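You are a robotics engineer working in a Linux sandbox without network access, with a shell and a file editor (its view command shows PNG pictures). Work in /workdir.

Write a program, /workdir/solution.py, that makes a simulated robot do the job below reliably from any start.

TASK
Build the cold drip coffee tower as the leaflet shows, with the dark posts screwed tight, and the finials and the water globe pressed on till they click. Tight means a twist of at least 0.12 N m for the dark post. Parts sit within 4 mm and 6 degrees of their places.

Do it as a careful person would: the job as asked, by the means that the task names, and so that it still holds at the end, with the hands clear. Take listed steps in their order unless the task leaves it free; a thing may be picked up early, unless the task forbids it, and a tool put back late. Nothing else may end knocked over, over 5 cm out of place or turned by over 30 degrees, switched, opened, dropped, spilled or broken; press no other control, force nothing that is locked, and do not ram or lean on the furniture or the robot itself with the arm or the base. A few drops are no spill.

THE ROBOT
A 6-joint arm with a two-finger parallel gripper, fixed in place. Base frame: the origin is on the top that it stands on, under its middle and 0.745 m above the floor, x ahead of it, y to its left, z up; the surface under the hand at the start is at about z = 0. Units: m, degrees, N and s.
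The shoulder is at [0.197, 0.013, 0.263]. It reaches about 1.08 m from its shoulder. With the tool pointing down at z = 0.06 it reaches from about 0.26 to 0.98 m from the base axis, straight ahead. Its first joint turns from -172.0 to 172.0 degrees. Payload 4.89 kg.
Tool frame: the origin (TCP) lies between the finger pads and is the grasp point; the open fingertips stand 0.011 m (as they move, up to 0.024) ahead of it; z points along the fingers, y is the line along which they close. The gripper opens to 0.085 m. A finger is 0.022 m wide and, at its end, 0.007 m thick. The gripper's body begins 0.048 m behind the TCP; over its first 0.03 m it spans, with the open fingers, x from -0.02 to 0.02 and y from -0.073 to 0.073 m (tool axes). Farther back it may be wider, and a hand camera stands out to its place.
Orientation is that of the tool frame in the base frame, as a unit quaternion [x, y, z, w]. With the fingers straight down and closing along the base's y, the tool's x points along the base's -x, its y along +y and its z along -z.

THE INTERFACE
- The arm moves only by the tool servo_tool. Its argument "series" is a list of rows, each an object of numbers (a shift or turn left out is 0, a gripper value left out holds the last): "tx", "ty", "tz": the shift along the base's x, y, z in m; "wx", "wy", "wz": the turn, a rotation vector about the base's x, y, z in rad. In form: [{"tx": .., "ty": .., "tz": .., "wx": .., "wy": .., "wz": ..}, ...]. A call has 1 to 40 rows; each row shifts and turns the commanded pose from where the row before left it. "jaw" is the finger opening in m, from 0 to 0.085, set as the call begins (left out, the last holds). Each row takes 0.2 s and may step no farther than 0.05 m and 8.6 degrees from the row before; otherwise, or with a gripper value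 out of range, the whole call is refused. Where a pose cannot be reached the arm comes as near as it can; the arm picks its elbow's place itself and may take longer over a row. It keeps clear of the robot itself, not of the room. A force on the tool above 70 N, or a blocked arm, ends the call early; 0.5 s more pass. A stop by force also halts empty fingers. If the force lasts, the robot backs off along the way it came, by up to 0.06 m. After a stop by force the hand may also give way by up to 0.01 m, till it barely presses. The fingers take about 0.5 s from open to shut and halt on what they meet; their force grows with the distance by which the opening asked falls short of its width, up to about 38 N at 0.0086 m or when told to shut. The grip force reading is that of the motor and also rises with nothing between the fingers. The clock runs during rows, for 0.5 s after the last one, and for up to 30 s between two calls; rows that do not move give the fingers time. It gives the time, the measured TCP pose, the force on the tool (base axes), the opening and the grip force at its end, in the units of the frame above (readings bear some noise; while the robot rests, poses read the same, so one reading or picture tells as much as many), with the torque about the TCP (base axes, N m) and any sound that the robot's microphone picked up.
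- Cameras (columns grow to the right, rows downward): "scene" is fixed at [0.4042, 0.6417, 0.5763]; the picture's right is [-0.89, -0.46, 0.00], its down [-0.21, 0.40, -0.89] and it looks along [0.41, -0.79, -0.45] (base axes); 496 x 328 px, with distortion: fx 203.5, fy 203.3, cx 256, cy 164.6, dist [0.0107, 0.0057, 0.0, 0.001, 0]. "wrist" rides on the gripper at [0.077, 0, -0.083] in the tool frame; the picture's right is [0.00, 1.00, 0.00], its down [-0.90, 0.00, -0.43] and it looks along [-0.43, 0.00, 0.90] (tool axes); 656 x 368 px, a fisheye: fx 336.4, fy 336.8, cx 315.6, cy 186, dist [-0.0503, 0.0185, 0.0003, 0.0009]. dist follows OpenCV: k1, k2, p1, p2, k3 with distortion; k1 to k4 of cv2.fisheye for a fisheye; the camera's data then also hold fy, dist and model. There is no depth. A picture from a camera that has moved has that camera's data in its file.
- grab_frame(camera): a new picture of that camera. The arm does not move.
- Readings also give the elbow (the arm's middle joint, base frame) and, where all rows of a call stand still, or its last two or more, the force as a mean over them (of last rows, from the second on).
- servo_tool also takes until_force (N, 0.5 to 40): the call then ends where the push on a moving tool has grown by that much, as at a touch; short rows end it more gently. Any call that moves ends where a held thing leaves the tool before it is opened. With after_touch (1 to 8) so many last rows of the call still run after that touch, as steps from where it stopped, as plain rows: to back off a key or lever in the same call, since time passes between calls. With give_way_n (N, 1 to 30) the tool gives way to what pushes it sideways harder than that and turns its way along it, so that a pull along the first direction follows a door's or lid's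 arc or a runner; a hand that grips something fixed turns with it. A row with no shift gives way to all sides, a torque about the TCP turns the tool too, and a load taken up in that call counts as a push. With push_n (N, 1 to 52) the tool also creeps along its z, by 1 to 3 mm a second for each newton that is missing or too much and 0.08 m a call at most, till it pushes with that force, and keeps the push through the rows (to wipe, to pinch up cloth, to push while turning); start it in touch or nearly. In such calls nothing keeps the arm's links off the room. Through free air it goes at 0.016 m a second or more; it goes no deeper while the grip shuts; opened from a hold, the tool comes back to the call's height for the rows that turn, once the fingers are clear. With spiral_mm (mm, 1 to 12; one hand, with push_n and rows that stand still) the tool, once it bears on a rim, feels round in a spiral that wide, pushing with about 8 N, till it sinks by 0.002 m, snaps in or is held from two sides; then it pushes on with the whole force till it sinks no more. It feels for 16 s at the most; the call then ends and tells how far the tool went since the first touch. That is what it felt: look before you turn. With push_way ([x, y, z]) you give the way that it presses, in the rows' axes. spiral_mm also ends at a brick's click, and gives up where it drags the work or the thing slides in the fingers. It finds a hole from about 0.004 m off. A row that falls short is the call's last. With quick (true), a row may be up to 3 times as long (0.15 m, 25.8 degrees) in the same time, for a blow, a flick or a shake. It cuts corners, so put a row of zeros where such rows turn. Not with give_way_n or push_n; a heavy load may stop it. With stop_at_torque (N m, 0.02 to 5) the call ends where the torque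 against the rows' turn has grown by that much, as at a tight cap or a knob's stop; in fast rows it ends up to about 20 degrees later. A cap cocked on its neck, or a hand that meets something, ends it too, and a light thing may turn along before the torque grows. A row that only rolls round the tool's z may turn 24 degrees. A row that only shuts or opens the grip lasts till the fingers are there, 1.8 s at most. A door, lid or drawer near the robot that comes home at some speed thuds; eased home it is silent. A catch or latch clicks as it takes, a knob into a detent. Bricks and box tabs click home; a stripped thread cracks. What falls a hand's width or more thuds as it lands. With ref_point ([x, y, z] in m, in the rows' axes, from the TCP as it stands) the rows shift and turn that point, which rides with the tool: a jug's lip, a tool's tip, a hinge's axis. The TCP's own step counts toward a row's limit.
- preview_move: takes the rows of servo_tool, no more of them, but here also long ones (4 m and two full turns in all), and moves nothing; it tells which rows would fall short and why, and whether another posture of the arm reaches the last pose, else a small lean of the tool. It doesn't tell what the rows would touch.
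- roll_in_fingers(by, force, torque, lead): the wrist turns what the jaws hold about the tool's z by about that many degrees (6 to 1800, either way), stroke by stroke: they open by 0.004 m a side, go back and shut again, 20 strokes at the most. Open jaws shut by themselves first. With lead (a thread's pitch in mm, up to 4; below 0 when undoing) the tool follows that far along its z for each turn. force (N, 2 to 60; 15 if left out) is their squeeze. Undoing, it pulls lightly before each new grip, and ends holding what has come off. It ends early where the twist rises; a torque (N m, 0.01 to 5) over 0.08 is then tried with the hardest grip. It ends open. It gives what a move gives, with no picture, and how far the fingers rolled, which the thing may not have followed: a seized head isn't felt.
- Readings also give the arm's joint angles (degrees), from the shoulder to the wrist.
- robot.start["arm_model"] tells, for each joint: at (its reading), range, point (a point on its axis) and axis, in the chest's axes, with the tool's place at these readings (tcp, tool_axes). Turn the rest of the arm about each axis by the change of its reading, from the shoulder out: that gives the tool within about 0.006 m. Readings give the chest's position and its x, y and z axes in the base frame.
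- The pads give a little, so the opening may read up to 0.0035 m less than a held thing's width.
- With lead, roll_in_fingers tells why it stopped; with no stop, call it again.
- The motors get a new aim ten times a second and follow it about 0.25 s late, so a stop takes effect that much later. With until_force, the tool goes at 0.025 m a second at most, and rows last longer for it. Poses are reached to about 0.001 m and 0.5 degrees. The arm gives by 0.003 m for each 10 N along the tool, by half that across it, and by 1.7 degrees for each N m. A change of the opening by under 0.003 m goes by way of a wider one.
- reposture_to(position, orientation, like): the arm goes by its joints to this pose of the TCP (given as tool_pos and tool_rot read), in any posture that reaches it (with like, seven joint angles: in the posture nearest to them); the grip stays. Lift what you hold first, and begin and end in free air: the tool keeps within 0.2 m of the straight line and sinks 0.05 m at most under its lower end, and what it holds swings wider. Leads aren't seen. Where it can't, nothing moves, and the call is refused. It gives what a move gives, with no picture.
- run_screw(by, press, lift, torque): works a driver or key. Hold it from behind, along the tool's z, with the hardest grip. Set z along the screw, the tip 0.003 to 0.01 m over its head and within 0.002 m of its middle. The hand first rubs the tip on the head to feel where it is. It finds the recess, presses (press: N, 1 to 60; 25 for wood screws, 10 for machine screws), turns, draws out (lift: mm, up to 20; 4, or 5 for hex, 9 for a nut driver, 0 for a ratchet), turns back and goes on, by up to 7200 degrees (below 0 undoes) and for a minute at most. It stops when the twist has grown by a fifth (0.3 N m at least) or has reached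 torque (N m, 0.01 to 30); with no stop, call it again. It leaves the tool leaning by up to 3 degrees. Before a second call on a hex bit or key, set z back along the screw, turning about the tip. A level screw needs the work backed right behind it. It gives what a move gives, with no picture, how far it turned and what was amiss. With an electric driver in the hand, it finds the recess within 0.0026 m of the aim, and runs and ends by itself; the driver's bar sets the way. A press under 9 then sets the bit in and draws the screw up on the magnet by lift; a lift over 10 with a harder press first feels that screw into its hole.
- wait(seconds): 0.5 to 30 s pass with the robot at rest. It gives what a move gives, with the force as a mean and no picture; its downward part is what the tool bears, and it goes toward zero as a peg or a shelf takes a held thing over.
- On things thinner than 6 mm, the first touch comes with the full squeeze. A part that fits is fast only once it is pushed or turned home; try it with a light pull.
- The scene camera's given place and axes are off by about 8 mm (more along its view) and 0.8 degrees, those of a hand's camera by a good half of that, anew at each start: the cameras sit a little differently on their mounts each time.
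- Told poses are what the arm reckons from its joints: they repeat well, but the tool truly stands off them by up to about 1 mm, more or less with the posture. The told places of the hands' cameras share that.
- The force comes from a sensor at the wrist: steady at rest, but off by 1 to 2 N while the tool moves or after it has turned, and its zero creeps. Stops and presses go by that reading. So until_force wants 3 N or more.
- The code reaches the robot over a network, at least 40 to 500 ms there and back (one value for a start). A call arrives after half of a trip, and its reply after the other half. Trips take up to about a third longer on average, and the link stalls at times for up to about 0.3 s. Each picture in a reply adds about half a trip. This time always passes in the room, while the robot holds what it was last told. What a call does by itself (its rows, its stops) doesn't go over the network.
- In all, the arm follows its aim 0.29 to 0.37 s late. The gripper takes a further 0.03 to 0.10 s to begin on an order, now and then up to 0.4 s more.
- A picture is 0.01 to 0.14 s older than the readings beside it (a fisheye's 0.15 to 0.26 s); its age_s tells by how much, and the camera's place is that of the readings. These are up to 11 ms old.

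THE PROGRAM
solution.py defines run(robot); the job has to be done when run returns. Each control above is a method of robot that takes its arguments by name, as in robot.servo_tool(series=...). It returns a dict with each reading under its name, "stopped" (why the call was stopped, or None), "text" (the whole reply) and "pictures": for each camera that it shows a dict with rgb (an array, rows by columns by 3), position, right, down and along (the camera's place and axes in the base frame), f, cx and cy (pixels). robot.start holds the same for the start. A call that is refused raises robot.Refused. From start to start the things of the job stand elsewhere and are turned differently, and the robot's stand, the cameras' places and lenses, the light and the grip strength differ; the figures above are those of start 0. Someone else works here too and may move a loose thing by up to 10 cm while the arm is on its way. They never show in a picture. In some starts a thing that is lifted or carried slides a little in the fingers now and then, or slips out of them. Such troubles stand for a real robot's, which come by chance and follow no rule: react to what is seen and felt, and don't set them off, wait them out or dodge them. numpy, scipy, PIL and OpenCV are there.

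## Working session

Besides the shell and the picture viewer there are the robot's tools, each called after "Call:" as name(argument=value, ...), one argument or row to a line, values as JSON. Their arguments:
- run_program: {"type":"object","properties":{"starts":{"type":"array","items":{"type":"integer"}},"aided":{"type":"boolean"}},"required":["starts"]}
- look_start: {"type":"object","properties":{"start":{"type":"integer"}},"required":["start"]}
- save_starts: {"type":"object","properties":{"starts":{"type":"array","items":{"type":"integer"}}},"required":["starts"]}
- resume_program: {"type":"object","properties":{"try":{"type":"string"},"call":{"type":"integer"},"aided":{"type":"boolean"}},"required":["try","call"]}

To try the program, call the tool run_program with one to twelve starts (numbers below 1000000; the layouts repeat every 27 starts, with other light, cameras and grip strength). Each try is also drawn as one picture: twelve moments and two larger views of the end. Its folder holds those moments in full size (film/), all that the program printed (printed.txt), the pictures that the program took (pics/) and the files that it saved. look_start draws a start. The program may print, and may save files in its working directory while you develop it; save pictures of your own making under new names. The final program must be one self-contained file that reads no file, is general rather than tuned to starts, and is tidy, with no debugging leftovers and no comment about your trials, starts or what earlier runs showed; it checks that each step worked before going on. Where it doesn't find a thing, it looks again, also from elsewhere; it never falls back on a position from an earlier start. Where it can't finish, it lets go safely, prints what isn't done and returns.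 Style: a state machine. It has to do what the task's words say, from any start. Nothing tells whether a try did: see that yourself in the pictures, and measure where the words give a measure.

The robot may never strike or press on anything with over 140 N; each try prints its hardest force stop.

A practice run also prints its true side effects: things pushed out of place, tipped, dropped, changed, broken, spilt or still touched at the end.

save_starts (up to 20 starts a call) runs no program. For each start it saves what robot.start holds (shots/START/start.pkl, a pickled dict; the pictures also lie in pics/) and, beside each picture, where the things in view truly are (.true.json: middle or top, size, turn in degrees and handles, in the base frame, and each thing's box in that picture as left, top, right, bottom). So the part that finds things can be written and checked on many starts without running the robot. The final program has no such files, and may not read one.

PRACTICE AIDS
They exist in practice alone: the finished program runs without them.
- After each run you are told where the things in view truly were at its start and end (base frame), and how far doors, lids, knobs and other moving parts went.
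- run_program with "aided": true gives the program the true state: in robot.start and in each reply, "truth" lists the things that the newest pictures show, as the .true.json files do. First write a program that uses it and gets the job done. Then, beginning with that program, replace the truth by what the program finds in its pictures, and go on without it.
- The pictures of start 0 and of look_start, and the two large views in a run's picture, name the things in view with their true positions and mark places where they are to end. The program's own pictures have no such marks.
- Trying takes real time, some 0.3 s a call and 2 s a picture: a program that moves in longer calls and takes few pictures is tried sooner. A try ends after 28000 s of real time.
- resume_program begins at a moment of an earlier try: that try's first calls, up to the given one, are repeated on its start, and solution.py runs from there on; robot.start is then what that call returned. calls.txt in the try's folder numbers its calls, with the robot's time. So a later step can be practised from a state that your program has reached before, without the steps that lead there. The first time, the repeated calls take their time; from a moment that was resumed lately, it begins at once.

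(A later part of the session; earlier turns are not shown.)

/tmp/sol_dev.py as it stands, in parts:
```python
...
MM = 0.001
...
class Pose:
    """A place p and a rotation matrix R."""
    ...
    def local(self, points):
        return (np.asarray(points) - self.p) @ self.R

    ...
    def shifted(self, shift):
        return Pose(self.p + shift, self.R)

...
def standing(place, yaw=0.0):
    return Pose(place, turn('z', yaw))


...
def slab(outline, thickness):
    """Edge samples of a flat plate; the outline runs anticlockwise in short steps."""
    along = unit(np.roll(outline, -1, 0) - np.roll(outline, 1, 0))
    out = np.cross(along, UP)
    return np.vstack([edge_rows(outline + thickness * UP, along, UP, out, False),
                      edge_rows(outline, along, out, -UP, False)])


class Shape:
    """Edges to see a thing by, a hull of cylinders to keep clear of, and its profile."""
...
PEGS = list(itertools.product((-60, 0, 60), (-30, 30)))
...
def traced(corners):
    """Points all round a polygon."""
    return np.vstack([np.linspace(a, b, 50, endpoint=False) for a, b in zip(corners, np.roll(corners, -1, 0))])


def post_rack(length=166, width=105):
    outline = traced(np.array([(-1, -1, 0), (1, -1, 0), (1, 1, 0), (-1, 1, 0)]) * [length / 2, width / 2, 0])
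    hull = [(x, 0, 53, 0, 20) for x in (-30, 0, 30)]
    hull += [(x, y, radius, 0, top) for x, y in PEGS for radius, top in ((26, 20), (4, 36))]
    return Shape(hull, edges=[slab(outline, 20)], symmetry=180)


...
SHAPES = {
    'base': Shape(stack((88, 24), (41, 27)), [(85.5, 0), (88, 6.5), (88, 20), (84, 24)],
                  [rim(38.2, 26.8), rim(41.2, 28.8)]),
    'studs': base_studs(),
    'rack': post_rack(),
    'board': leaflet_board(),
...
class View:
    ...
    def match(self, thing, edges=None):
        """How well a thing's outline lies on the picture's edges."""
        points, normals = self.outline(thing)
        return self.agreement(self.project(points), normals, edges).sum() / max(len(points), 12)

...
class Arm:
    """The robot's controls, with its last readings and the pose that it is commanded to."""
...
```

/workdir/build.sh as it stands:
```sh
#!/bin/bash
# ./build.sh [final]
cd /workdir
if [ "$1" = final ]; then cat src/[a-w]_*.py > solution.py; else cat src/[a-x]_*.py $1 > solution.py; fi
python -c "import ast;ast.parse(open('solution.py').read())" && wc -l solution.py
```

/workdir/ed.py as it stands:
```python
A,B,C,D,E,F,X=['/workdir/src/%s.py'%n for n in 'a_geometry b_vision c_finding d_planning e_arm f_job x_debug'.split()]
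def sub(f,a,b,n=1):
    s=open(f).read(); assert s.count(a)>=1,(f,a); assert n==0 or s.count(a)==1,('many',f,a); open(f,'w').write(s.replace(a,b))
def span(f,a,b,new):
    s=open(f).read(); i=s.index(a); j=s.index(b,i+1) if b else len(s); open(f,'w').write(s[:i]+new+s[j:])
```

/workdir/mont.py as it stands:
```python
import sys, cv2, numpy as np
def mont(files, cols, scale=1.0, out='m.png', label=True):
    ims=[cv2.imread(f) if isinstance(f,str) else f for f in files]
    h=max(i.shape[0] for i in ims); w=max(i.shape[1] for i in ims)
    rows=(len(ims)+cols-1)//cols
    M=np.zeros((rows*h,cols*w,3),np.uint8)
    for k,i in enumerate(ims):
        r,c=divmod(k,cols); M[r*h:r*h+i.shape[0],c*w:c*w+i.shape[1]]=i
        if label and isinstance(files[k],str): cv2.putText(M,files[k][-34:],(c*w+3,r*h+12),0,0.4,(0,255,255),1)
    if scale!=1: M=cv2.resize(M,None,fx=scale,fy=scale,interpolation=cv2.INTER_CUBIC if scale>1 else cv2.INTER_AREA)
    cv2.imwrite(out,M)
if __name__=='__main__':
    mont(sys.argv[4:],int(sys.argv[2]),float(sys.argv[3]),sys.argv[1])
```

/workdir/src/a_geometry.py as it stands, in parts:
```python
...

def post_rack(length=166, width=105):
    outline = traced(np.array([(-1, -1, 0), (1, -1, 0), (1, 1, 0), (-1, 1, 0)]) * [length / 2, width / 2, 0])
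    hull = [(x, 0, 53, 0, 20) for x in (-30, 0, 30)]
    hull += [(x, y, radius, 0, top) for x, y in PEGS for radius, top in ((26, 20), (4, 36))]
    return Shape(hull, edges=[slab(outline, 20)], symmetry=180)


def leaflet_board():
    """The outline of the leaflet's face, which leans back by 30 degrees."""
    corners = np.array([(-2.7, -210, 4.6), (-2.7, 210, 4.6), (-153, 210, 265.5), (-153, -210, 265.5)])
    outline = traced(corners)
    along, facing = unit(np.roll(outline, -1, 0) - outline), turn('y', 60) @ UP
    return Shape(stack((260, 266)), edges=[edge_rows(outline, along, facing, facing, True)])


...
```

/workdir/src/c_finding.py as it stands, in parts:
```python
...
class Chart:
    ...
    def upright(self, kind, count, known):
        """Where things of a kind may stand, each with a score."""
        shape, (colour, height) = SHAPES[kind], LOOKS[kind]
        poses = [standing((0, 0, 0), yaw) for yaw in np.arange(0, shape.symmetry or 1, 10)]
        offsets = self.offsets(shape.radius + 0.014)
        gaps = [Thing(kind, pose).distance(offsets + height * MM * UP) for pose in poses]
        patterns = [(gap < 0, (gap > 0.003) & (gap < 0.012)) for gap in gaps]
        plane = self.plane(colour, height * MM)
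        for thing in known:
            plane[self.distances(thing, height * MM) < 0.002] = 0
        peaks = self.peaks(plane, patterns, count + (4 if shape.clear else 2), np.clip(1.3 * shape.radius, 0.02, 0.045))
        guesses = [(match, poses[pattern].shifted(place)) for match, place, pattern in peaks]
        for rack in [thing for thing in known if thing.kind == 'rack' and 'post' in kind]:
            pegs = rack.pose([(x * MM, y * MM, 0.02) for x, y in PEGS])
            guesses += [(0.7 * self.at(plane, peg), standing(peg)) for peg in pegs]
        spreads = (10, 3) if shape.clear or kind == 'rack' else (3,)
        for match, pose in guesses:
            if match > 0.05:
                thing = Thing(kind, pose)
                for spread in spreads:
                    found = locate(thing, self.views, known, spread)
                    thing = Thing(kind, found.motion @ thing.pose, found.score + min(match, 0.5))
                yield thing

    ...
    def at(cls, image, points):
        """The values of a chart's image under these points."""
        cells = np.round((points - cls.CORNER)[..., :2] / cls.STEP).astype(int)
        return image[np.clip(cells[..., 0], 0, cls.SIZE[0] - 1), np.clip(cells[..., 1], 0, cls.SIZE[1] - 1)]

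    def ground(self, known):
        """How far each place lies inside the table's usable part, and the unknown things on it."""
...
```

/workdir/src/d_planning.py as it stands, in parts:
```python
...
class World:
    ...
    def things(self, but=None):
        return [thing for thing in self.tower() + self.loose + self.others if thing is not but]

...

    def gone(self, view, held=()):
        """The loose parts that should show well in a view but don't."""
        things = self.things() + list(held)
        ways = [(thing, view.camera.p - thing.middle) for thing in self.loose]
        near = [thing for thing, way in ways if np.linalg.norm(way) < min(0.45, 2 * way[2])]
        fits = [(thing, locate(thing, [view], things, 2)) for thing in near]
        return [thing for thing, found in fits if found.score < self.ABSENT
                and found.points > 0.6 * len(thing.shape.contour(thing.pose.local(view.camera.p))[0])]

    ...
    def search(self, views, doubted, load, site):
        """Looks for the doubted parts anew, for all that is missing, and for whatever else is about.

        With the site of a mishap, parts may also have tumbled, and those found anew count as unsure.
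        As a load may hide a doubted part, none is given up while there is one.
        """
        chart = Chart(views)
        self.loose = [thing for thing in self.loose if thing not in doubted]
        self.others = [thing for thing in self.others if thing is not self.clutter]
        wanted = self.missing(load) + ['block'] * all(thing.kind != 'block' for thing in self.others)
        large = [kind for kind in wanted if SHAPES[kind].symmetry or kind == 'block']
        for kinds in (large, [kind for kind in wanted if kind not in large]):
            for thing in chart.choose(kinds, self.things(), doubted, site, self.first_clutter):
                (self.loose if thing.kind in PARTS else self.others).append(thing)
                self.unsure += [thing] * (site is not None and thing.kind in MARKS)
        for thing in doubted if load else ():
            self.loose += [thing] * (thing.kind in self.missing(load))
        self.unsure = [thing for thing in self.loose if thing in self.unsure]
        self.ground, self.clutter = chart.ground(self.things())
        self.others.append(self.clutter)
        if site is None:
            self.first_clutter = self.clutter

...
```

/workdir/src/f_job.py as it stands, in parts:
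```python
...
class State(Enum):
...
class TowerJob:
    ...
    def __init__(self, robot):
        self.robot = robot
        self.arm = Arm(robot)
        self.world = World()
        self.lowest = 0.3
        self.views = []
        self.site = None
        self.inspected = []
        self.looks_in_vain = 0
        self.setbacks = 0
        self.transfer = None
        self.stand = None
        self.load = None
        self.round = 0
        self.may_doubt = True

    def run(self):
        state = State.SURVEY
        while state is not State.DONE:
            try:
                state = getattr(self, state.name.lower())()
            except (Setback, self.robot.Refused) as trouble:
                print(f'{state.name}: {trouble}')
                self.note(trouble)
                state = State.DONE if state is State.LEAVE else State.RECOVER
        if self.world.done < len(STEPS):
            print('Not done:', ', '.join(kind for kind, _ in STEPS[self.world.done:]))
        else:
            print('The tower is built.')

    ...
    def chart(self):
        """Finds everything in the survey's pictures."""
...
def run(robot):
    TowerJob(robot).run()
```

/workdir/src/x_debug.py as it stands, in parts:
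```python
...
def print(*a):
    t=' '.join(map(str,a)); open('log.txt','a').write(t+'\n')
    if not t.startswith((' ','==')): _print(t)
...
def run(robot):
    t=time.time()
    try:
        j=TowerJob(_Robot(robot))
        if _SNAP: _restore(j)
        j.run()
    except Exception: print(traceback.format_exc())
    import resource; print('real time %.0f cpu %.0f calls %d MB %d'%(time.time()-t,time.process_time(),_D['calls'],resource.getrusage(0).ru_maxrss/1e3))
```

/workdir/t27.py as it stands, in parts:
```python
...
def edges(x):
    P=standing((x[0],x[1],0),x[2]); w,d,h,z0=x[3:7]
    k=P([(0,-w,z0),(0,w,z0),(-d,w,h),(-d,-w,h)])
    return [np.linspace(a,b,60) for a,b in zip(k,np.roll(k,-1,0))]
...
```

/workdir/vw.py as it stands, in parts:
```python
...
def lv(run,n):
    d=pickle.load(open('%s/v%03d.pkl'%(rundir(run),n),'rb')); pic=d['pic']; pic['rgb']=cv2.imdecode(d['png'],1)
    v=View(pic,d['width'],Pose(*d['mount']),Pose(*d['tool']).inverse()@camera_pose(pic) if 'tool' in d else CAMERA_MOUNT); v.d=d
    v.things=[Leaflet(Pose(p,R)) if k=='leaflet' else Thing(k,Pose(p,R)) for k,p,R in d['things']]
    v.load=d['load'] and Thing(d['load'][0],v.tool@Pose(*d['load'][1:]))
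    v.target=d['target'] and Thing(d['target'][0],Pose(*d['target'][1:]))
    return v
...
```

View /workdir/runs/029_start111/film.png

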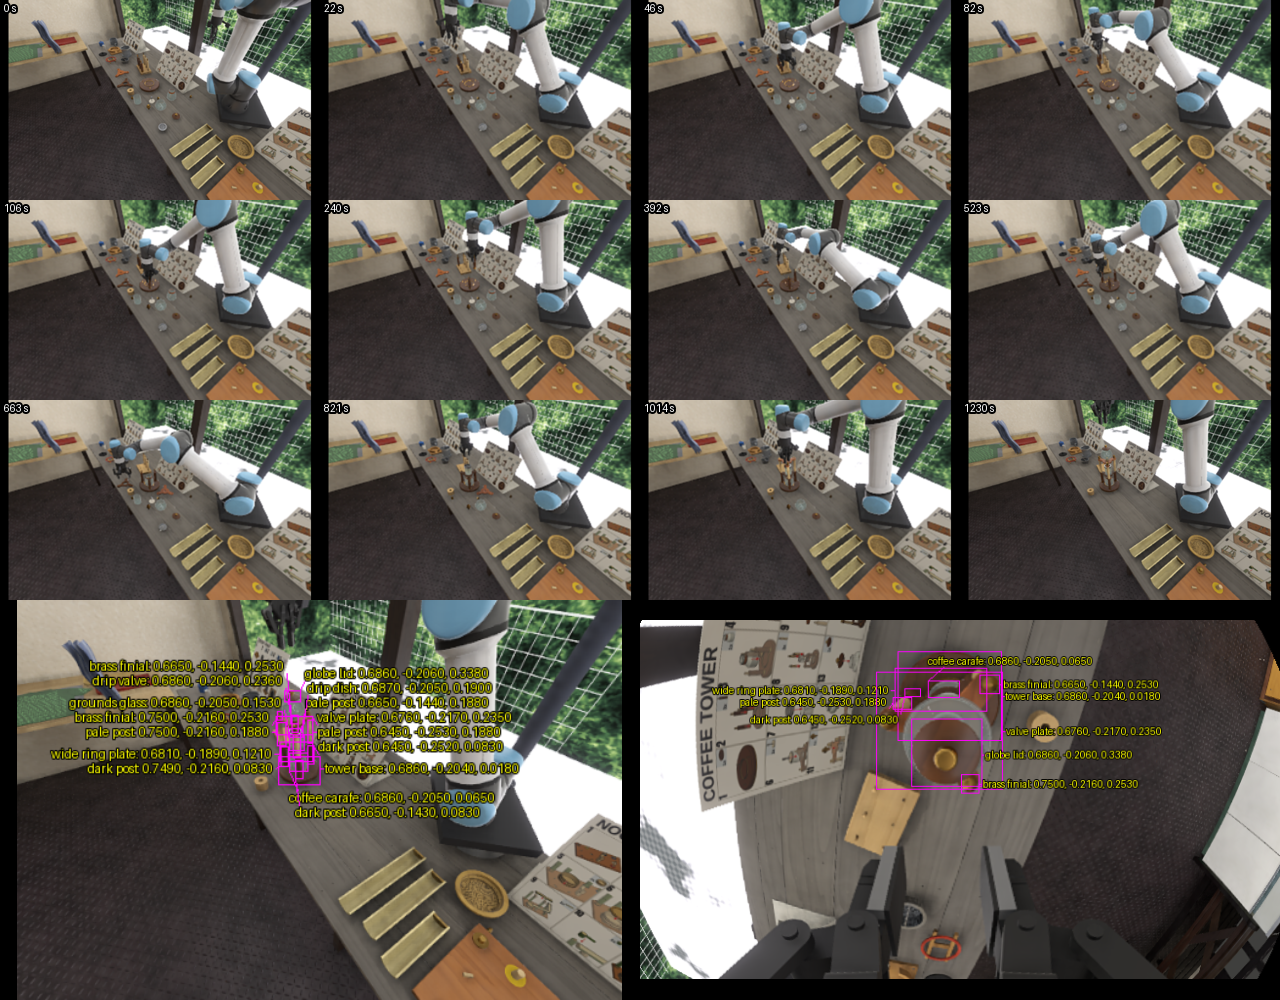

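```bash
cd /workdir && grep -n -A14 "== step 6" runs/029_start111/log.txt | cut -c1-200; echo; awk '/== step 15/{f=1} f' runs/029_start108/log.txt | cut -c1-220 | grep -v "found 3" | head -120
```

```text
116:== step 6 filter [0.619 -0.024 0.000] tilt -0 skew 0   call 254 t 733.1
117-    fit v43 filter x1 dof2 score 0.86 n145 d[-0.0 0.7 0.0] r[0.0 0.0 0.0] 
118-    fit v43 filter x1 dof2 score 0.86 n145 d[-0.0 0.7 0.0] r[0.0 0.0 0.0] 
119-    feel 6 from [0.0 -0.0 37.7] to [0.0 -0.1 -0.1] F [-0.3, 0.3, -0.1] w 0.0317
120-    fit v44 filter x1 dof2 score 0.84 n105 d[0.3 0.2 0.0] r[0.0 0.0 0.0] 
121-    gripped 0.0099 26.1 load [0.1 1.0 61.4]
122-   AIM call 267 t 755.4
123-    held v45 match 0.77 -> 0.77 [0.0 0.0 0.0] lean 0.0 
124-    fit v45 base x6 dof3 score 0.68 n453 d[-0.1 -0.1 0.0] r[0.0 0.0 0.1] 
125-    fit v45 glass x1 dof2 score 0.81 n194 d[0.0 -0.2 0.0] r[0.0 0.0 0.0] 
126-    feel 5 from [-0.7 0.5 65.5] to [-0.4 -0.3 5.3] F [0.1, -0.5, 0.3] w 0.0099
127-    fit v46 base x7 dof3 score 0.64 n481 d[0.2 -0.1 0.0] r[0.0 0.0 0.0] 
128-    fit v46 filter x1 dof3 score 0.76 n145 d[0.4 -1.8 0.3] r[0.0 0.0 0.0] 
129-== step 7 dish [0.493 0.196 0.000] tilt -0 skew 0   call 279 t 776.2
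130-    fit v47 dish x1 dof2 score 0.87 n191 d[0.4 1.0 0.0] r[0.0 0.0 0.0] 

== step 15 valve [0.901 -0.422 0.000] tilt 8 skew 0   call 423 t 967.5
    fit v75 valve x1 dof2 score 0.81 n118 d[-0.7 -0.4 0.0] r[0.0 0.0 0.0] 
    fit v75 valve x1 dof2 score 0.81 n118 d[-0.7 -0.4 0.0] r[0.0 0.0 0.0] 
    feel 6 from [-0.4 0.1 38.0] to [-0.4 0.4 -0.6] F [0.1, -0.2, -0.2] w 0.0497
    fit v76 valve x1 dof2 score 0.68 n99 d[0.4 0.8 0.0] r[0.0 0.0 0.0] 
    gripped 0.0281 41.8 load [4.3 0.5 54.6]
   ! servo_tool None stopped in row 6: the held thing left the tool; the commanded pose is now the measured one  [0.1, 0.0, -0.4] 0.0
CARRY: the valve is not in the fingers
   RECOVER call 435 t 985.7
   SURVEY call 436 t 986.9
    fit v77 base x15 dof3 score 0.74 n5949 d[0.0 0.3 0.0] r[0.0 0.0 0.2] 
   INSPECT call 453 t 1009.2
   INSPECT call 465 t 1030.8
== step 15 valve [0.902 -0.422 0.001] tilt 62 skew 0 spot [0.825 -0.260 0.001] lean 68 LYING 68 call 465 t 1030.8
    fit v86 valve x1 dof3 score 0.70 n140 d[-0.0 0.0 0.0] r[0.0 0.0 -0.1] 
    fit v86 valve x1 dof3 score 0.70 n140 d[-0.0 0.0 0.0] r[0.0 0.0 -0.1] 
    feel 6 from [0.2 -0.6 38.1] to [0.2 -0.6 6.1] F [0.0, -0.1, -0.4] w 0.036
GRASP: the fingers met something on their way to the valve
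   RECOVER call 474 t 1056.2
   SURVEY call 475 t 1057.8
    fit v87 base x15 dof3 score 0.73 n5947 d[-0.2 -0.1 0.0] r[0.0 0.0 -0.0] 
   INSPECT call 492 t 1080.4
   INSPECT call 504 t 1102.3
== step 15 valve [0.902 -0.422 0.001] tilt 74 skew 0 spot [0.810 -0.290 0.001] lean 68 LYING 68 call 504 t 1102.3
    fit v96 valve x1 dof3 score 0.72 n132 d[-0.1 -0.0 0.0] r[0.0 0.0 -0.4] 
    fit v96 valve x1 dof3 score 0.72 n132 d[-0.1 -0.1 0.0] r[0.0 0.0 -0.4] 
    feel 6 from [-0.3 -0.6 37.9] to [-0.2 -0.3 7.5] F [-0.1, 0.1, 0.1] w 0.0364
GRASP: the fingers met something on their way to the valve
   RECOVER call 513 t 1127.4
   SURVEY call 514 t 1129.0
    fit v97 base x15 dof3 score 0.74 n5953 d[0.1 0.0 0.0] r[0.0 0.0 0.0] 
   INSPECT call 531 t 1151.5
   INSPECT call 543 t 1173.2
== step 15 valve [0.902 -0.421 0.001] tilt -68 skew 0 spot [0.855 -0.290 0.001] lean 68 LYING 68 call 543 t 1173.2
    fit v106 valve x1 dof3 score 0.76 n125 d[0.3 0.2 0.0] r[0.0 0.0 0.1] 
    fit v106 valve x1 dof3 score 0.76 n125 d[0.3 0.2 0.0] r[0.0 0.0 0.1] 
    feel 6 from [0.1 -0.6 38.4] to [0.3 -0.3 6.6] F [-0.2, -0.1, 0.0] w 0.0364
GRASP: the fingers met something on their way to the valve
   RECOVER call 551 t 1192.2
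   SURVEY call 552 t 1193.8
    fit v107 base x15 dof3 score 0.73 n5945 d[0.0 0.2 0.0] r[0.0 0.0 0.0] 
   INSPECT call 569 t 1218.0
   INSPECT call 581 t 1239.8
== step 15 valve [0.902 -0.421 0.001] tilt 86 skew 0 spot [0.810 -0.290 0.001] lean 68 LYING 68 call 581 t 1239.8
    fit v116 valve x1 dof3 score 0.64 n131 d[0.1 -0.1 0.0] r[0.0 0.0 -0.1] 
    fit v116 valve x1 dof3 score 0.64 n131 d[0.1 -0.1 0.0] r[0.0 0.0 -0.1] 
    feel 6 from [0.0 -0.6 38.4] to [0.1 -0.5 9.3] F [-0.4, 0.3, 0.8] w 0.0364
GRASP: the fingers met something on their way to the valve
   RECOVER call 590 t 1264.4
   SURVEY call 591 t 1266.0
    fit v117 base x15 dof3 score 0.73 n5940 d[0.1 -0.1 0.0] r[0.0 0.0 -0.0] 
   INSPECT call 608 t 1288.6
   INSPECT call 620 t 1310.5
== step 15 valve [0.902 -0.421 0.001] tilt -80 skew 0 spot [0.810 -0.290 0.001] lean 68 LYING 68 call 620 t 1310.5
    fit v126 valve x1 dof3 score 0.72 n129 d[0.5 -0.0 0.0] r[0.0 0.0 0.1] 
    fit v126 valve x1 dof3 score 0.71 n129 d[0.5 -0.1 0.0] r[0.0 0.0 0.1] 
    feel 6 from [-0.0 -0.6 37.6] to [-0.2 -0.6 8.0] F [-0.3, 0.4, -0.1] w 0.036
GRASP: the fingers met something on their way to the valve
   RECOVER call 628 t 1329.4
   SURVEY call 629 t 1331.0
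    fit v127 base x15 dof3 score 0.73 n5948 d[-0.0 0.1 0.0] r[0.0 0.0 -0.0] 
   INSPECT call 646 t 1354.9
   INSPECT call 658 t 1376.1
== step 15 valve [0.902 -0.421 0.001] tilt 12 skew 0 spot [0.913 -0.399 0.001] lean 68 LYING 68 call 658 t 1376.1
    fit v136 valve x1 dof3 score 0.75 n130 d[0.2 0.0 0.0] r[0.0 0.0 -0.3] 
    fit v136 valve x1 dof3 score 0.75 n130 d[0.2 0.0 0.0] r[0.0 0.0 -0.3] 
    feel 3 from [-0.9 -0.0 15.2] to [-0.3 -0.4 3.7] F [0.0, 0.0, 0.3] w 0.0
    wipe [11.0 22.5 0.0] went [10.5 21.7 -0.3] F [-0.8, -2.0, 4.0] None
    nudged ['[11.0 22.5 0.0]']
    fit v137 valve x1 dof3 score 0.74 n133 d[6.3 0.2 0.0] r[0.0 0.0 10.4] 
    fit v137 valve x1 dof3 score 0.75 n133 d[6.4 0.2 0.0] r[0.0 0.0 10.9] 
== step 15 valve [0.915 -0.400 0.001] tilt 68 skew 0 spot [0.855 -0.290 0.001] lean 68 LYING 68 call 673 t 1406.4
    fit v138 valve x1 dof3 score 0.77 n131 d[0.4 0.1 0.0] r[0.0 0.0 0.9] 
    fit v138 valve x1 dof3 score 0.77 n131 d[0.4 0.1 0.0] r[0.0 0.0 0.9] 
    feel 6 from [0.4 0.4 37.3] to [-0.0 0.2 0.3] F [0.2, -0.2, 0.1] w 0.036
    fit v139 valve x1 dof3 score 0.68 n105 d[0.1 0.7 0.0] r[0.0 0.0 -0.2] 
    gripped 0.0281 43.1 load [38.9 0.5 34.2]
    held v140 match 0.78 -> 0.78 [0.0 0.0 0.0] lean 0.0 
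    feel 4 from [-0.4 -0.1 27.2] to [0.2 -0.7 4.7] F [0.3, -0.2, 0.1] w 0.0281
    fit v141 valve x1 dof3 score 0.77 n133 d[-0.2 0.4 0.0] r[0.0 0.0 0.3] 
    fit v141 valve x1 dof3 score 0.77 n133 d[-0.2 0.4 0.0] r[0.0 0.0 0.3] 
== step 15 valve [0.856 -0.290 0.001] tilt 44 skew 0  LYING 68 call 697 t 1442.6
    fit v142 valve x1 dof3 score 0.72 n131 d[-0.1 -0.1 0.0] r[0.0 0.0 -0.1] 
    fit v142 valve x1 dof3 score 0.72 n131 d[-0.1 -0.1 0.0] r[0.0 0.0 -0.0] 
    feel 6 from [0.7 0.2 37.8] to [-0.1 0.1 0.4] F [0.2, -0.4, 0.3] w 0.0425
    fit v143 valve x1 dof3 score 0.71 n107 d[-0.1 0.8 0.0] r[0.0 0.0 0.0] 
    gripped 0.0275 42.7 load [29.1 0.4 48.5]
   AIM call 712 t 1466.7
    held v144 match 0.72 -> 0.72 [0.0 0.0 0.0] lean 0.0 
    fit v144 base x15 dof3 score 0.78 n638 d[-0.8 -0.1 0.0] r[0.0 0.0 -0.5] 
    fit v144 valve plate x1 dof3 score 0.81 n224 d[0.1 0.0 0.0] r[0.0 0.0 0.1] 
    feel 5 from [-0.2 -0.2 38.2] to [-0.5 -0.2 4.8] F [0.2, 0.2, 1.1] w 0.0275
    fit v145 base x16 dof3 score 0.76 n662 d[-0.2 -0.4 0.0] r[0.0 0.0 0.3] 
    fit v145 valve x1 dof3 score 0.74 n88 d[-0.1 -0.1 0.1] r[0.0 0.0 0.0] 
== step 16 globe [0.378 0.038 0.000] tilt -0 skew 0   call 723 t 1482.5
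    fit v146 globe x1 dof2 score 0.69 n325 d[0.7 0.3 0.0] r[0.0 0.0 0.0] 
    fit v146 globe x1 dof2 score 0.69 n325 d[0.7 0.3 0.0] r[0.0 0.0 0.0] 
    feel 6 from [-0.5 0.5 38.4] to [0.3 -0.1 -0.3] F [-0.1, -0.1, 0.0] w 0.0743
    fit v147 globe x1 dof2 score 0.71 n200 d[-0.3 0.2 0.0] r[0.0 0.0 0.0] 
    gripped 0.0497 42.9 load [0.4 0.5 85.7]
   AIM call 737 t 1506.8
    held v148 match 0.66 -> 0.66 [0.0 -0.0 0.0] lean 0.0 
    fit v148 base x16 dof3 score 0.75 n586 d[0.2 -0.1 0.0] r[0.0 0.0 0.2] 
    fit v148 valve plate x1 dof3 score 0.86 n112 d[0.1 -0.1 0.0] r[0.0 0.0 -0.2] 
   ! servo_tool snap stopped in row 12: the force on the tool changed by as much as was asked; the commanded pose now lies on the row's line, as far along as the tool got  [-0.3, 0.0, 0.6] 0.0497
    feel 5 from [-0.1 -0.2 20.8] to [0.0 -0.4 5.4] F [-0.1, -0.1, 0.1] w 0.0497
    feel 18 from [0.0 -0.4 12.4] to [0.0 -0.3 12.3] F [0.1, -0.5, 0.4] w 0.0497
    fit v149 base x16 dof3 score 0.73 n515 d[-0.1 -0.1 0.0] r[0.0 0.0 0.1] 
    fit v149 globe x1 dof3 score 0.65 n326 d[-0.4 -0.3 0.5] r[0.0 0.0 0.0] 
== step 17 lid [0.481 0.134 0.000] tilt -0 skew 0   call 749 t 1522.9
    fit v150 lid x1 dof2 score 0.84 n156 d[0.6 -0.3 0.0] r[0.0 0.0 0.0] 
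    fit v150 lid x1 dof2 score 0.84 n156 d[0.6 -0.3 0.0] r[0.0 0.0 0.0] 
    feel 6 from [0.2 0.3 38.3] to [0.5 0.2 -0.6] F [-0.2, 0.1, 0.5] w 0.04
    fit v151 lid x1 dof2 score 0.80 n107 d[0.1 0.6 0.0] r[0.0 0.0 0.0] 
    gripped 0.0176 42.4 load [1.2 0.4 42.3]
   AIM call 764 t 1547.1
    held v152 match 0.83 -> 0.83 [0.0 0.0 0.0] lean 0.0 
    fit v152 base x16 dof3 score 0.69 n508 d[0.2 0.2 0.0] r[0.0 0.0 -0.0] 
    fit v152 globe x1 dof2 score 0.72 n180 d[-0.9 -0.3 0.0] r[0.0 0.0 0.0] 
    feel 5 from [-0.1 0.2 15.3] to [0.4 -0.1 5.5] F [0.0, 0.1, 0.5] w 0.0176
```

```bash
cd /workdir && cat vw.py | head -40; python vw.py 029_start108 75 82 83 86 96 106 && cp pics/m1.png pics/m2.png && python vw.py 029_start111 46 49 raw && echo ok
```

```text
from dev import *
import os
def rundir(r): return r if os.path.isdir(r) else sorted(glob.glob('runs/%s*'%r))[0]
def lv(run,n):
    d=pickle.load(open('%s/v%03d.pkl'%(rundir(run),n),'rb')); pic=d['pic']; pic['rgb']=cv2.imdecode(d['png'],1)
    v=View(pic,d['width'],Pose(*d['mount']),Pose(*d['tool']).inverse()@camera_pose(pic) if 'tool' in d else CAMERA_MOUNT); v.d=d
    v.things=[Leaflet(Pose(p,R)) if k=='leaflet' else Thing(k,Pose(p,R)) for k,p,R in d['things']]
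    v.load=d['load'] and Thing(d['load'][0],v.tool@Pose(*d['load'][1:]))
    v.target=d['target'] and Thing(d['target'][0],Pose(*d['target'][1:]))
    return v
def overlay(v,things=None,zoom=1.5,mask=False):
    th=[t for t in v.things if t.kind not in('leaflet','clutter')]+([v.load] if v.load else []) if things is None else things
    im=v.rgb[...,::-1].copy()
    if mask: im[v.free==0]=im[v.free==0]//2+np.array([60,0,0],np.uint8)
    im=cv2.resize(im,None,fx=zoom,fy=zoom,interpolation=cv2.INTER_CUBIC)
    for t in th:
        for u in v.project(v.outline(t,[o for o in th if o.kind!='rack'])[0]): cv2.circle(im,tuple(np.round(((u+.5)*zoom-.5)*8).astype(int)),5,(0,255,0),-1,cv2.LINE_AA,3)
    return im
if __name__=='__main__':
    # vw.py run n n n [z=zoom] [c=cols] [raw] [box=x0,y0,x1,y1]
    o=dict(a.split('=') for a in sys.argv[2:] if '=' in a); z=float(o.get('z',1.3)); ims=[]
    for a in sys.argv[2:]:
        if a.isdigit():
            v=lv(sys.argv[1],int(a)); im=overlay(v,[] if 'raw' in sys.argv else None,z,'mask' in sys.argv)
            if 'box' in o: x0,y0,x1,y1=[int(int(x)*z) for x in o['box'].split(',')]; im=im[y0:y1,x0:x1].copy()
            cv2.putText(im,'%s %s'%(a,v.d['state']),(5,15),0,0.5,(0,255,255),1); ims.append(im)
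    mont(ims,int(o.get('c',2)),1,'pics/m1.png')
ok
```

View /workdir/pics/m2.png

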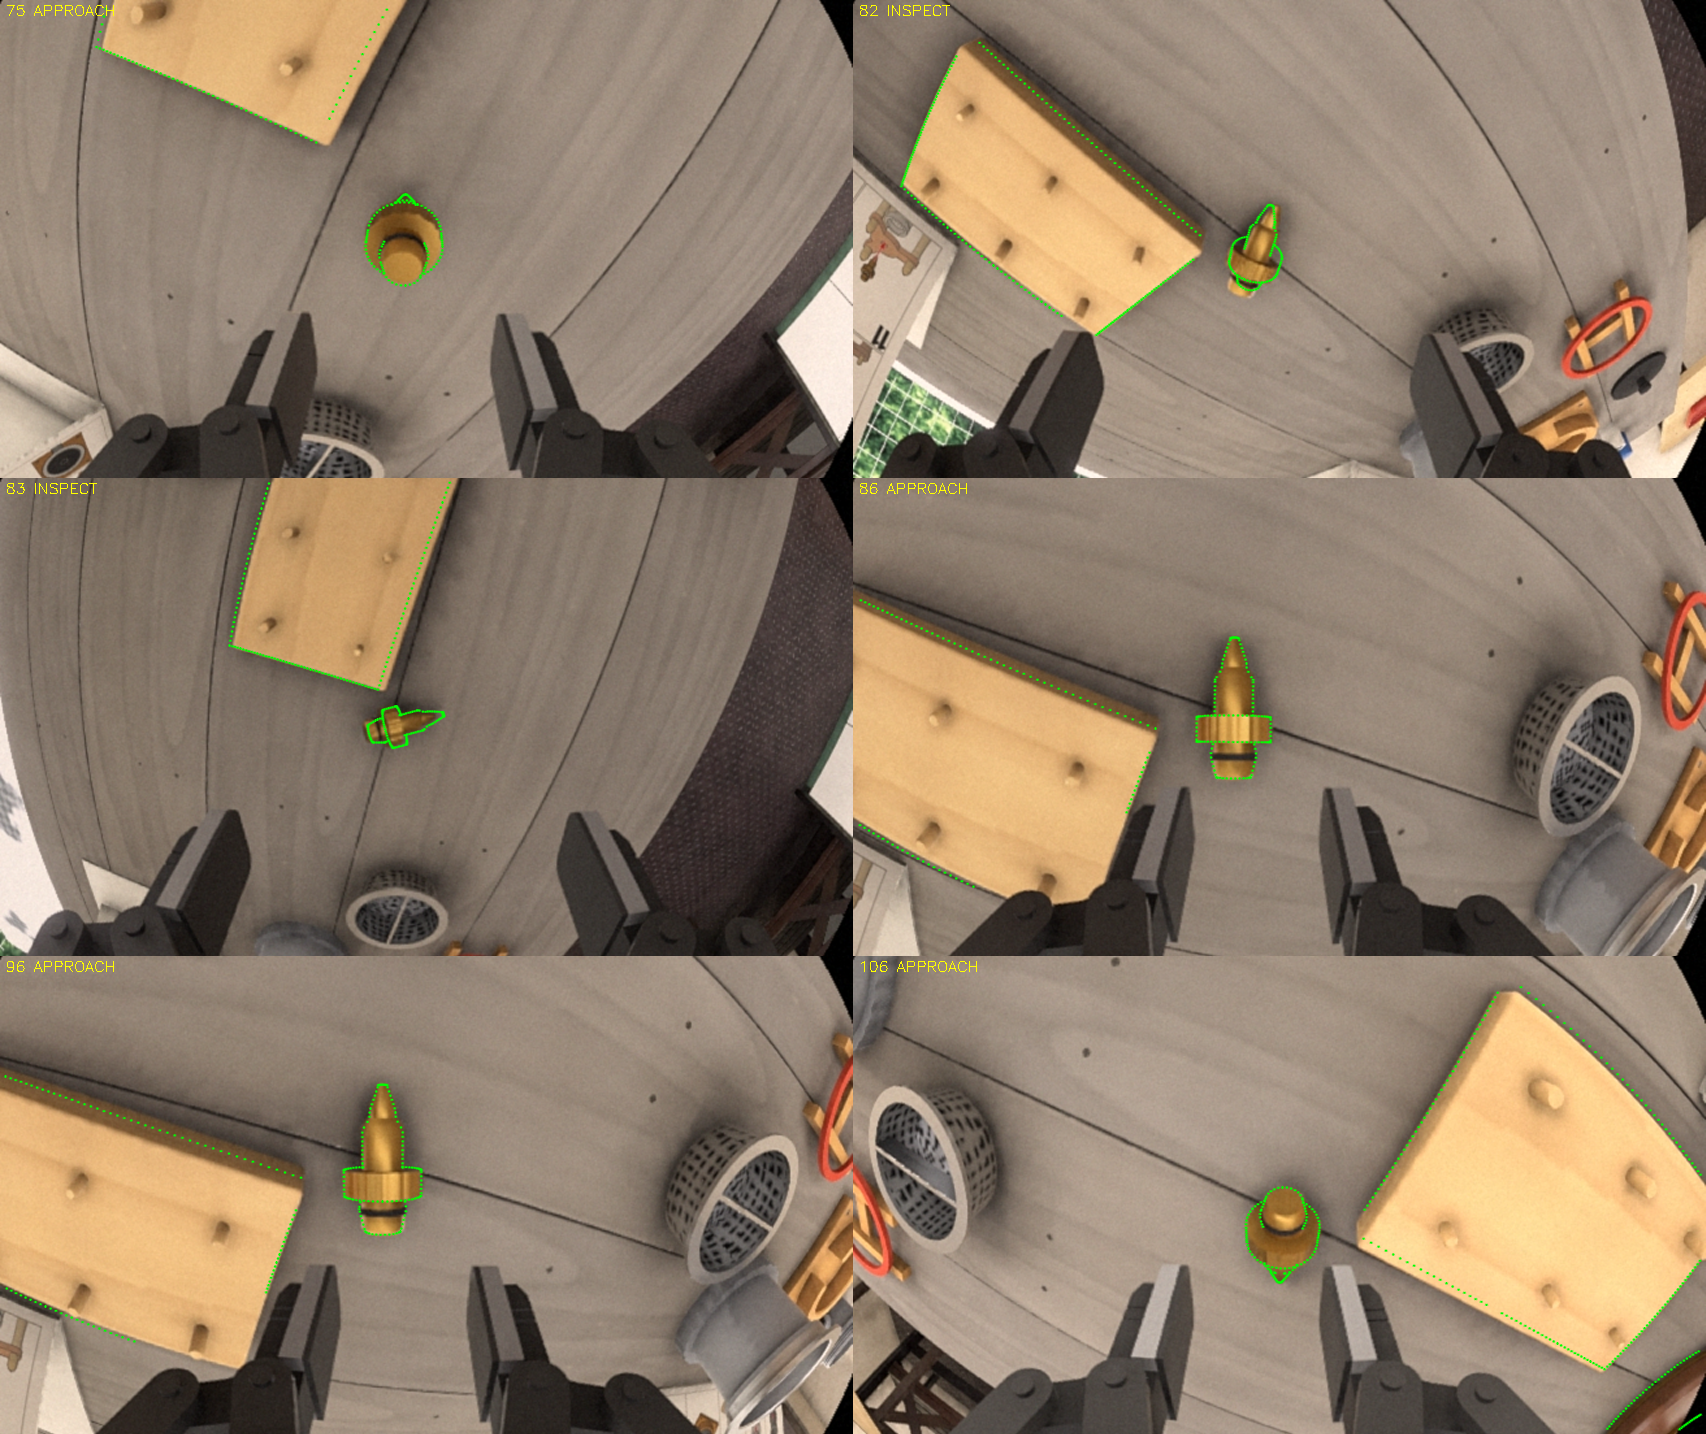

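View /workdir/pics/m1.png

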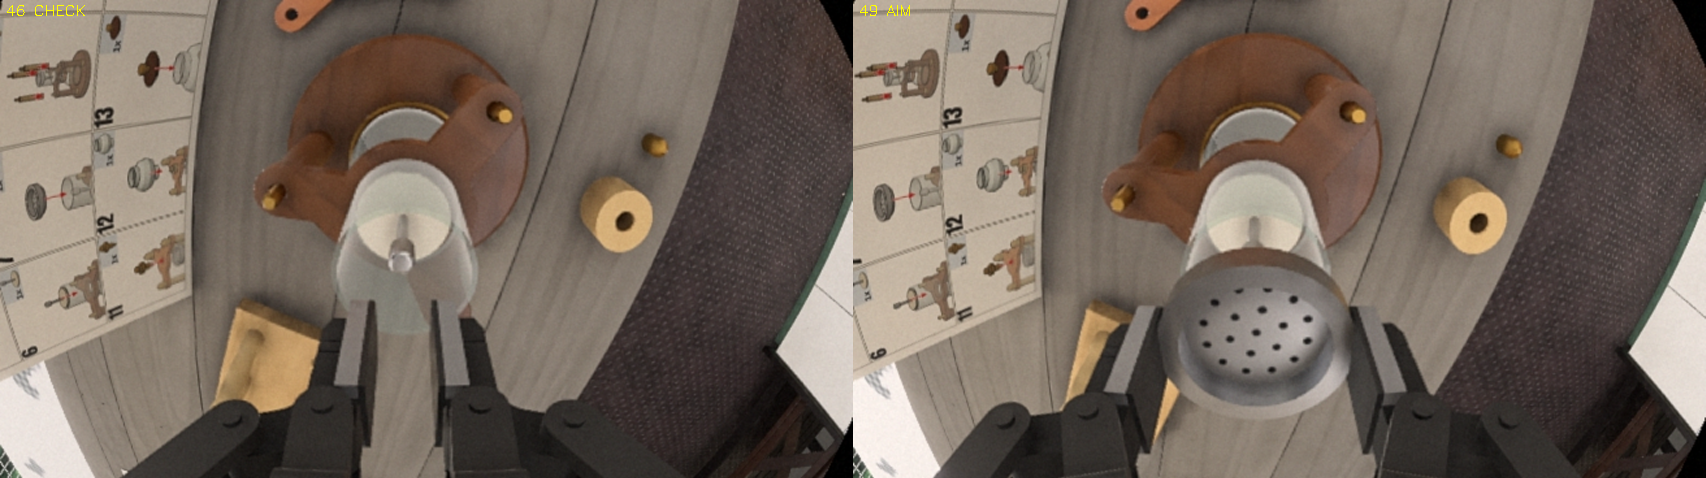

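```bash
cd /workdir && cat > t44.py <<'E'
from vw import *
import re
# rack: true pose from posts at start vs. fitted pose; and size fit
for st in range(100,112):
    d='runs/029_start%d'%st
    fs=sorted(glob.glob(d+'/v*.pkl')); n=len(fs)
    last=lv(d,n); rack=[t for t in last.things if t.kind=='rack'][0]
    first=lv(d,11); posts=[t for t in first.things if 'post' in t.kind and abs(t.pose.p[2]-.02)<.005]
    loc=np.array([rack.pose.local(p.pose.p)[:2]*1000 for p in posts])
    print(st,len(posts),'posts mean in rack axes',loc.mean(0).round(1),'spread',np.ptp(loc,axis=0).round(1))
E
python t44.py
```

```text
100 6 posts mean in rack axes [ 0.6 -2.2] spread [120.6  60.4]
101 6 posts mean in rack axes [ 0.1 -0.4] spread [120.7  59.8]
102 6 posts mean in rack axes [ 0.5 -0. ] spread [120.4  60.5]
103 6 posts mean in rack axes [ 0.2 -1. ] spread [120.3  60.1]
104 6 posts mean in rack axes [ 0.8 -1.3] spread [121.5  59.9]
105 6 posts mean in rack axes [ 0.6 -2.3] spread [121.1  60.3]
106 6 posts mean in rack axes [ 0.5 -1. ] spread [120.5  60.1]
107 6 posts mean in rack axes [ 0.7 -3.9] spread [121.4  60.4]
108 6 posts mean in rack axes [ 0.2 -3.7] spread [120.2  60.3]
109 6 posts mean in rack axes [ 0.6 -3.2] spread [120.1  60.4]
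110 6 posts mean in rack axes [ 0.7 -3.1] spread [121.   60.6]
111 6 posts mean in rack axes [ 0.6 -1.1] spread [121.   60.3]
```

```bash
cd /workdir && cat > t45.py <<'E'
from vw import *
import dev
for st,ns in ((108,(75,82,83,84,85,86,96,106)),(109,range(11,30)),(107,range(11,30))):
    d='runs/029_start%d'%st
    first=lv(d,11); rack=[t for t in first.things if t.kind=='rack'][0]
    posts=[t for t in first.things if 'post' in t.kind and abs(t.pose.p[2]-.02)<.005]
    rack.pose=Pose(np.mean([p.pose.p for p in posts],0)*[1,1,0],rack.pose.R)
    V=[lv(d,n) for n in ns]
    for name,rng in (('width',np.arange(98,118,1.)),('length',np.arange(158,176,1.)),('h',np.arange(15,25,1.))):
        out=[]
        for x in rng:
            L,W,H=dict(width=(166,x,20),length=(x,110,20),h=(166,110,x))[name]
            outline = traced(np.array([(-1, -1, 0), (1, -1, 0), (1, 1, 0), (-1, 1, 0)]) * [L / 2, W / 2, 0])
            SHAPES['rack'].edges=slab(outline,H)
            out.append(np.mean([v.match(rack) for v in V]))
        print(st,name,' '.join('%d:%.2f'%a for a in zip(rng,out)))
E
python t45.py
```

```text
108 width 98:0.48 99:0.50 100:0.54 101:0.61 102:0.69 103:0.78 104:0.85 105:0.89 106:0.91 107:0.90 108:0.85 109:0.79 110:0.73 111:0.69 112:0.66 113:0.63 114:0.61 115:0.59 116:0.58 117:0.58
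108 length 158:0.40 159:0.40 160:0.40 161:0.42 162:0.45 163:0.52 164:0.62 165:0.70 166:0.73 167:0.74 168:0.73 169:0.69 170:0.61 171:0.53 172:0.48 173:0.46 174:0.44 175:0.43
108 h 15:0.51 16:0.58 17:0.66 18:0.72 19:0.74 20:0.73 21:0.71 22:0.66 23:0.61 24:0.54
109 width 98:0.35 99:0.36 100:0.38 101:0.40 102:0.41 103:0.42 104:0.43 105:0.44 106:0.45 107:0.47 108:0.46 109:0.45 110:0.43 111:0.42 112:0.40 113:0.37 114:0.35 115:0.33 116:0.32 117:0.31
109 length 158:0.27 159:0.29 160:0.31 161:0.33 162:0.35 163:0.38 164:0.40 165:0.42 166:0.43 167:0.44 168:0.44 169:0.43 170:0.41 171:0.38 172:0.35 173:0.32 174:0.30 175:0.28
109 h 15:0.40 16:0.41 17:0.43 18:0.44 19:0.44 20:0.43 21:0.43 22:0.42 23:0.40 24:0.38
107 width 98:0.37 99:0.38 100:0.41 101:0.44 102:0.48 103:0.51 104:0.53 105:0.56 106:0.58 107:0.59 108:0.59 109:0.58 110:0.55 111:0.52 112:0.48 113:0.45 114:0.42 115:0.40 116:0.39 117:0.37
107 length 158:0.38 159:0.39 160:0.41 161:0.43 162:0.46 163:0.49 164:0.52 165:0.54 166:0.55 167:0.56 168:0.55 169:0.53 170:0.50 171:0.46 172:0.42 173:0.40 174:0.38 175:0.38
107 h 15:0.49 16:0.51 17:0.54 18:0.56 19:0.56 20:0.55 21:0.53 22:0.51 23:0.48 24:0.45
```

```bash
cd /workdir && python - <<'E'
from ed import *
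sub(A,"""def post_rack(length=166, width=105):
    outline = traced(np.array([(-1, -1, 0), (1, -1, 0), (1, 1, 0), (-1, 1, 0)]) * [length / 2, width / 2, 0])
    hull = [(x, 0, 53, 0, 20) for x in (-30, 0, 30)]
    hull += [(x, y, radius, 0, top) for x, y in PEGS for radius, top in ((26, 20), (4, 36))]
    return Shape(hull, edges=[slab(outline, 20)], symmetry=180)
""","""def post_rack(length=167, width=106):
    corners = np.array([(-1, -1, 0), (1, -1, 0), (1, 1, 0), (-1, 1, 0)]) * [length / 2, width / 2, 0]
    hull = [(x, 0, 53, 0, 20) for x in (-30, 0, 30)]
    hull += [(x, y, radius, 0, top) for x, y in PEGS for radius, top in ((26, 20), (4, 36))]
    hull += [(x, y, 9, 0, 20) for x, y, _ in corners - 7 * np.sign(corners)]
    return Shape(hull, edges=[slab(traced(corners), 20)], symmetry=180)
""")
sub(A,"""def leaflet_board():""","""def pegs_of(rack):
    \"\"\"Where the feet of the posts stand on a rack.\"\"\"
    return rack.pose([(x * MM, y * MM, 0.02) for x, y in PEGS])


def leaflet_board():""")
sub(C,"""            pegs = rack.pose([(x * MM, y * MM, 0.02) for x, y in PEGS])
            guesses += [(0.7 * self.at(plane, peg), standing(peg)) for peg in pegs]
""","""            guesses += [(0.7 * self.at(plane, peg), standing(peg)) for peg in pegs_of(rack)]
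""")
sub(D,"""    def gone(self, view, held=()):""","""    def follow_rack(self):
        \"\"\"Corrects the rack's place by the posts on its pegs, which show better than its edges.\"\"\"
        for rack in [thing for thing in self.others if thing.kind == 'rack']:
            offsets = [post.pose.p - peg for post in self.loose for peg in pegs_of(rack)
                       if np.linalg.norm(post.pose.p - peg) < 0.008]
            if len(offsets) > 2:
                rack.pose = rack.pose.shifted(np.median(offsets, axis=0) * [1, 1, 0])

    def gone(self, view, held=()):""")
sub(D,"""        self.ground, self.clutter = chart.ground(self.things())
""","""        self.follow_rack()
        self.ground, self.clutter = chart.ground(self.things())
""")
sub(F,"""    def run(self):
        state = State.SURVEY
        while state is not State.DONE:
            try:
                state = getattr(self, state.name.lower())()
            except (Setback, self.robot.Refused) as trouble:
""","""    def run(self):
        \"\"\"Runs the states; a setback, a refused call or any other fault leads to recovery.\"\"\"
        state = State.SURVEY
        while state is not State.DONE:
            try:
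                state = getattr(self, state.name.lower())()
            except Exception as trouble:
""")
sub(F,"""        self.robot = robot
        self.arm = Arm(robot)""","""        self.arm = Arm(robot)""")
sub(X,"""        r=f(s)
""","""        try: r=f(s)
        except Setback: raise
        except Exception as e:
            if 'call cap' in str(e): raise SystemExit('call cap')
            print('FAULT',traceback.format_exc()); raise
""")
sub(X,"""    except Exception: print(traceback.format_exc())""","""    except (Exception,SystemExit): print(traceback.format_exc())""")
E
grep -n "self.robot" src/f_job.py; ./build.sh; cat t42.py; cat t39.py | head -40
```

```text
2166 solution.py
from lays import *
from t31 import why
F=first_worlds()
for n in sorted(F)[int(sys.argv[1])::2]:
    w=world(n); o=[]; t0=time.time(); at=survey_poses(0)[2]
    for _ in range(40):
        if w.done==len(STEPS): break
        u=w.next_transfer()
        if not u: o.append('STUCK at %d'%w.done); break
        oth=w.things(u.thing); pk=w.pick_stand(u.thing,u.grasp,oth)
        if u.spot: o.append('%d:%s %s m%.2f'%(w.done,'DRAG' if u.strokes else 'shift',u.thing.kind,pk.merit)); u.thing.pose=u.spot
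        else:
            pl=w.seat_stand(w.done,u.grasp,oth)
            if min(pk.merit,pl.merit)<.2: o.append('%d:%s low %.2f/%.2f'%(w.done,u.thing.kind,pk.merit,pl.merit))
            w.loose.remove(u.thing); w.done+=1
    print(n,'%.0fs'%(time.time()-t0),' | '.join(o),flush=True)
# replays the re-surveys of a run: t39.py 026_start8 [first call]
from snap import *
from vw import lv,rundir
import resource,re,os
def desc(w,V):
    T=truths([type('v',(),{'truth':v.d['truth']}) for v in V]) if False else None
    tr=[x for v in V for x in v.d['truth'] or []]
    o=[]
    for t in w.loose:
        if t in w.unsure or t.lying:
            e=[np.linalg.norm(t.middle-x['centre']) for x in tr if NAMES.get(x['name'],x['name'])==t.kind]
            o.append('%s%s %s L%.0f s%.2f e%s'%('?' if t in w.unsure else '',t.kind,t.middle.round(3),t.pose.lean,t.score,'%.0f'%(min(e)*1000) if e else '-'))
    return o
for run in sys.argv[1:]:
    d=rundir(run); metas=[]
    for f in sorted(glob.glob(d+'/v*.pkl')):
        x=pickle.load(open(f,'rb')); metas.append((int(f[-7:-4]),x['state'],x['calls']))
    snaps=sorted((int(os.path.basename(f)[1:5]),f) for f in glob.glob(d+'/s*.pkl'))
    surveys=[(c,f) for c,f in snaps if 'SURVEY' in f and c>0]
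    for c,f in surveys:
        j=relink(snap(f)); w=j.world
        if w.clutter is None: continue
        end=min([k for k,g in snaps if k>c and 'INSPECT' not in g]+[99999])
        V=[lv(d,n) for n,s,k in metas if s=='SURVEY' and c<k<=end]
        def msk(V):
            for v in V:
                if v.load: v.mask(thing_balls(v.load)[:,:3])
            return V
        t=time.process_time(); ok=w.review(msk(V)); dbt=[t.kind for t in w.unsure]; w.search(V,w.unsure[:],j.load,j.site)
        print(run,'survey',c,len(V),'load',j.load and j.load.kind,'doubted',dbt,'missing',w.missing(j.load),desc(w,V),'%.0fs'%(time.process_time()-t),flush=True)
        ins=[(k,g) for k,g in snaps if c<k<end and 'INSPECT' in g]
        for (k,g),k2 in zip(ins,[k for k,_ in ins[1:]]+[end]):
            if j.load: break
            site=snap(g).inspected[-1]; W=[lv(d,n) for n,s,q in metas if s=='INSPECT' and k<q<=k2]
            dbt=[t for t in w.unsure if np.linalg.norm(t.middle-site)<.09]; t=time.process_time()
            if not dbt and not w.missing(None): continue
            w.search(V+W,dbt,None,j.site)
            print('     inspect',k,site.round(2),'missing',w.missing(None),desc(w,V+W),'%.0fs'%(time.process_time()-t),flush=True)
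print('MB',resource.getrusage(0).ru_maxrss/1e3)
```

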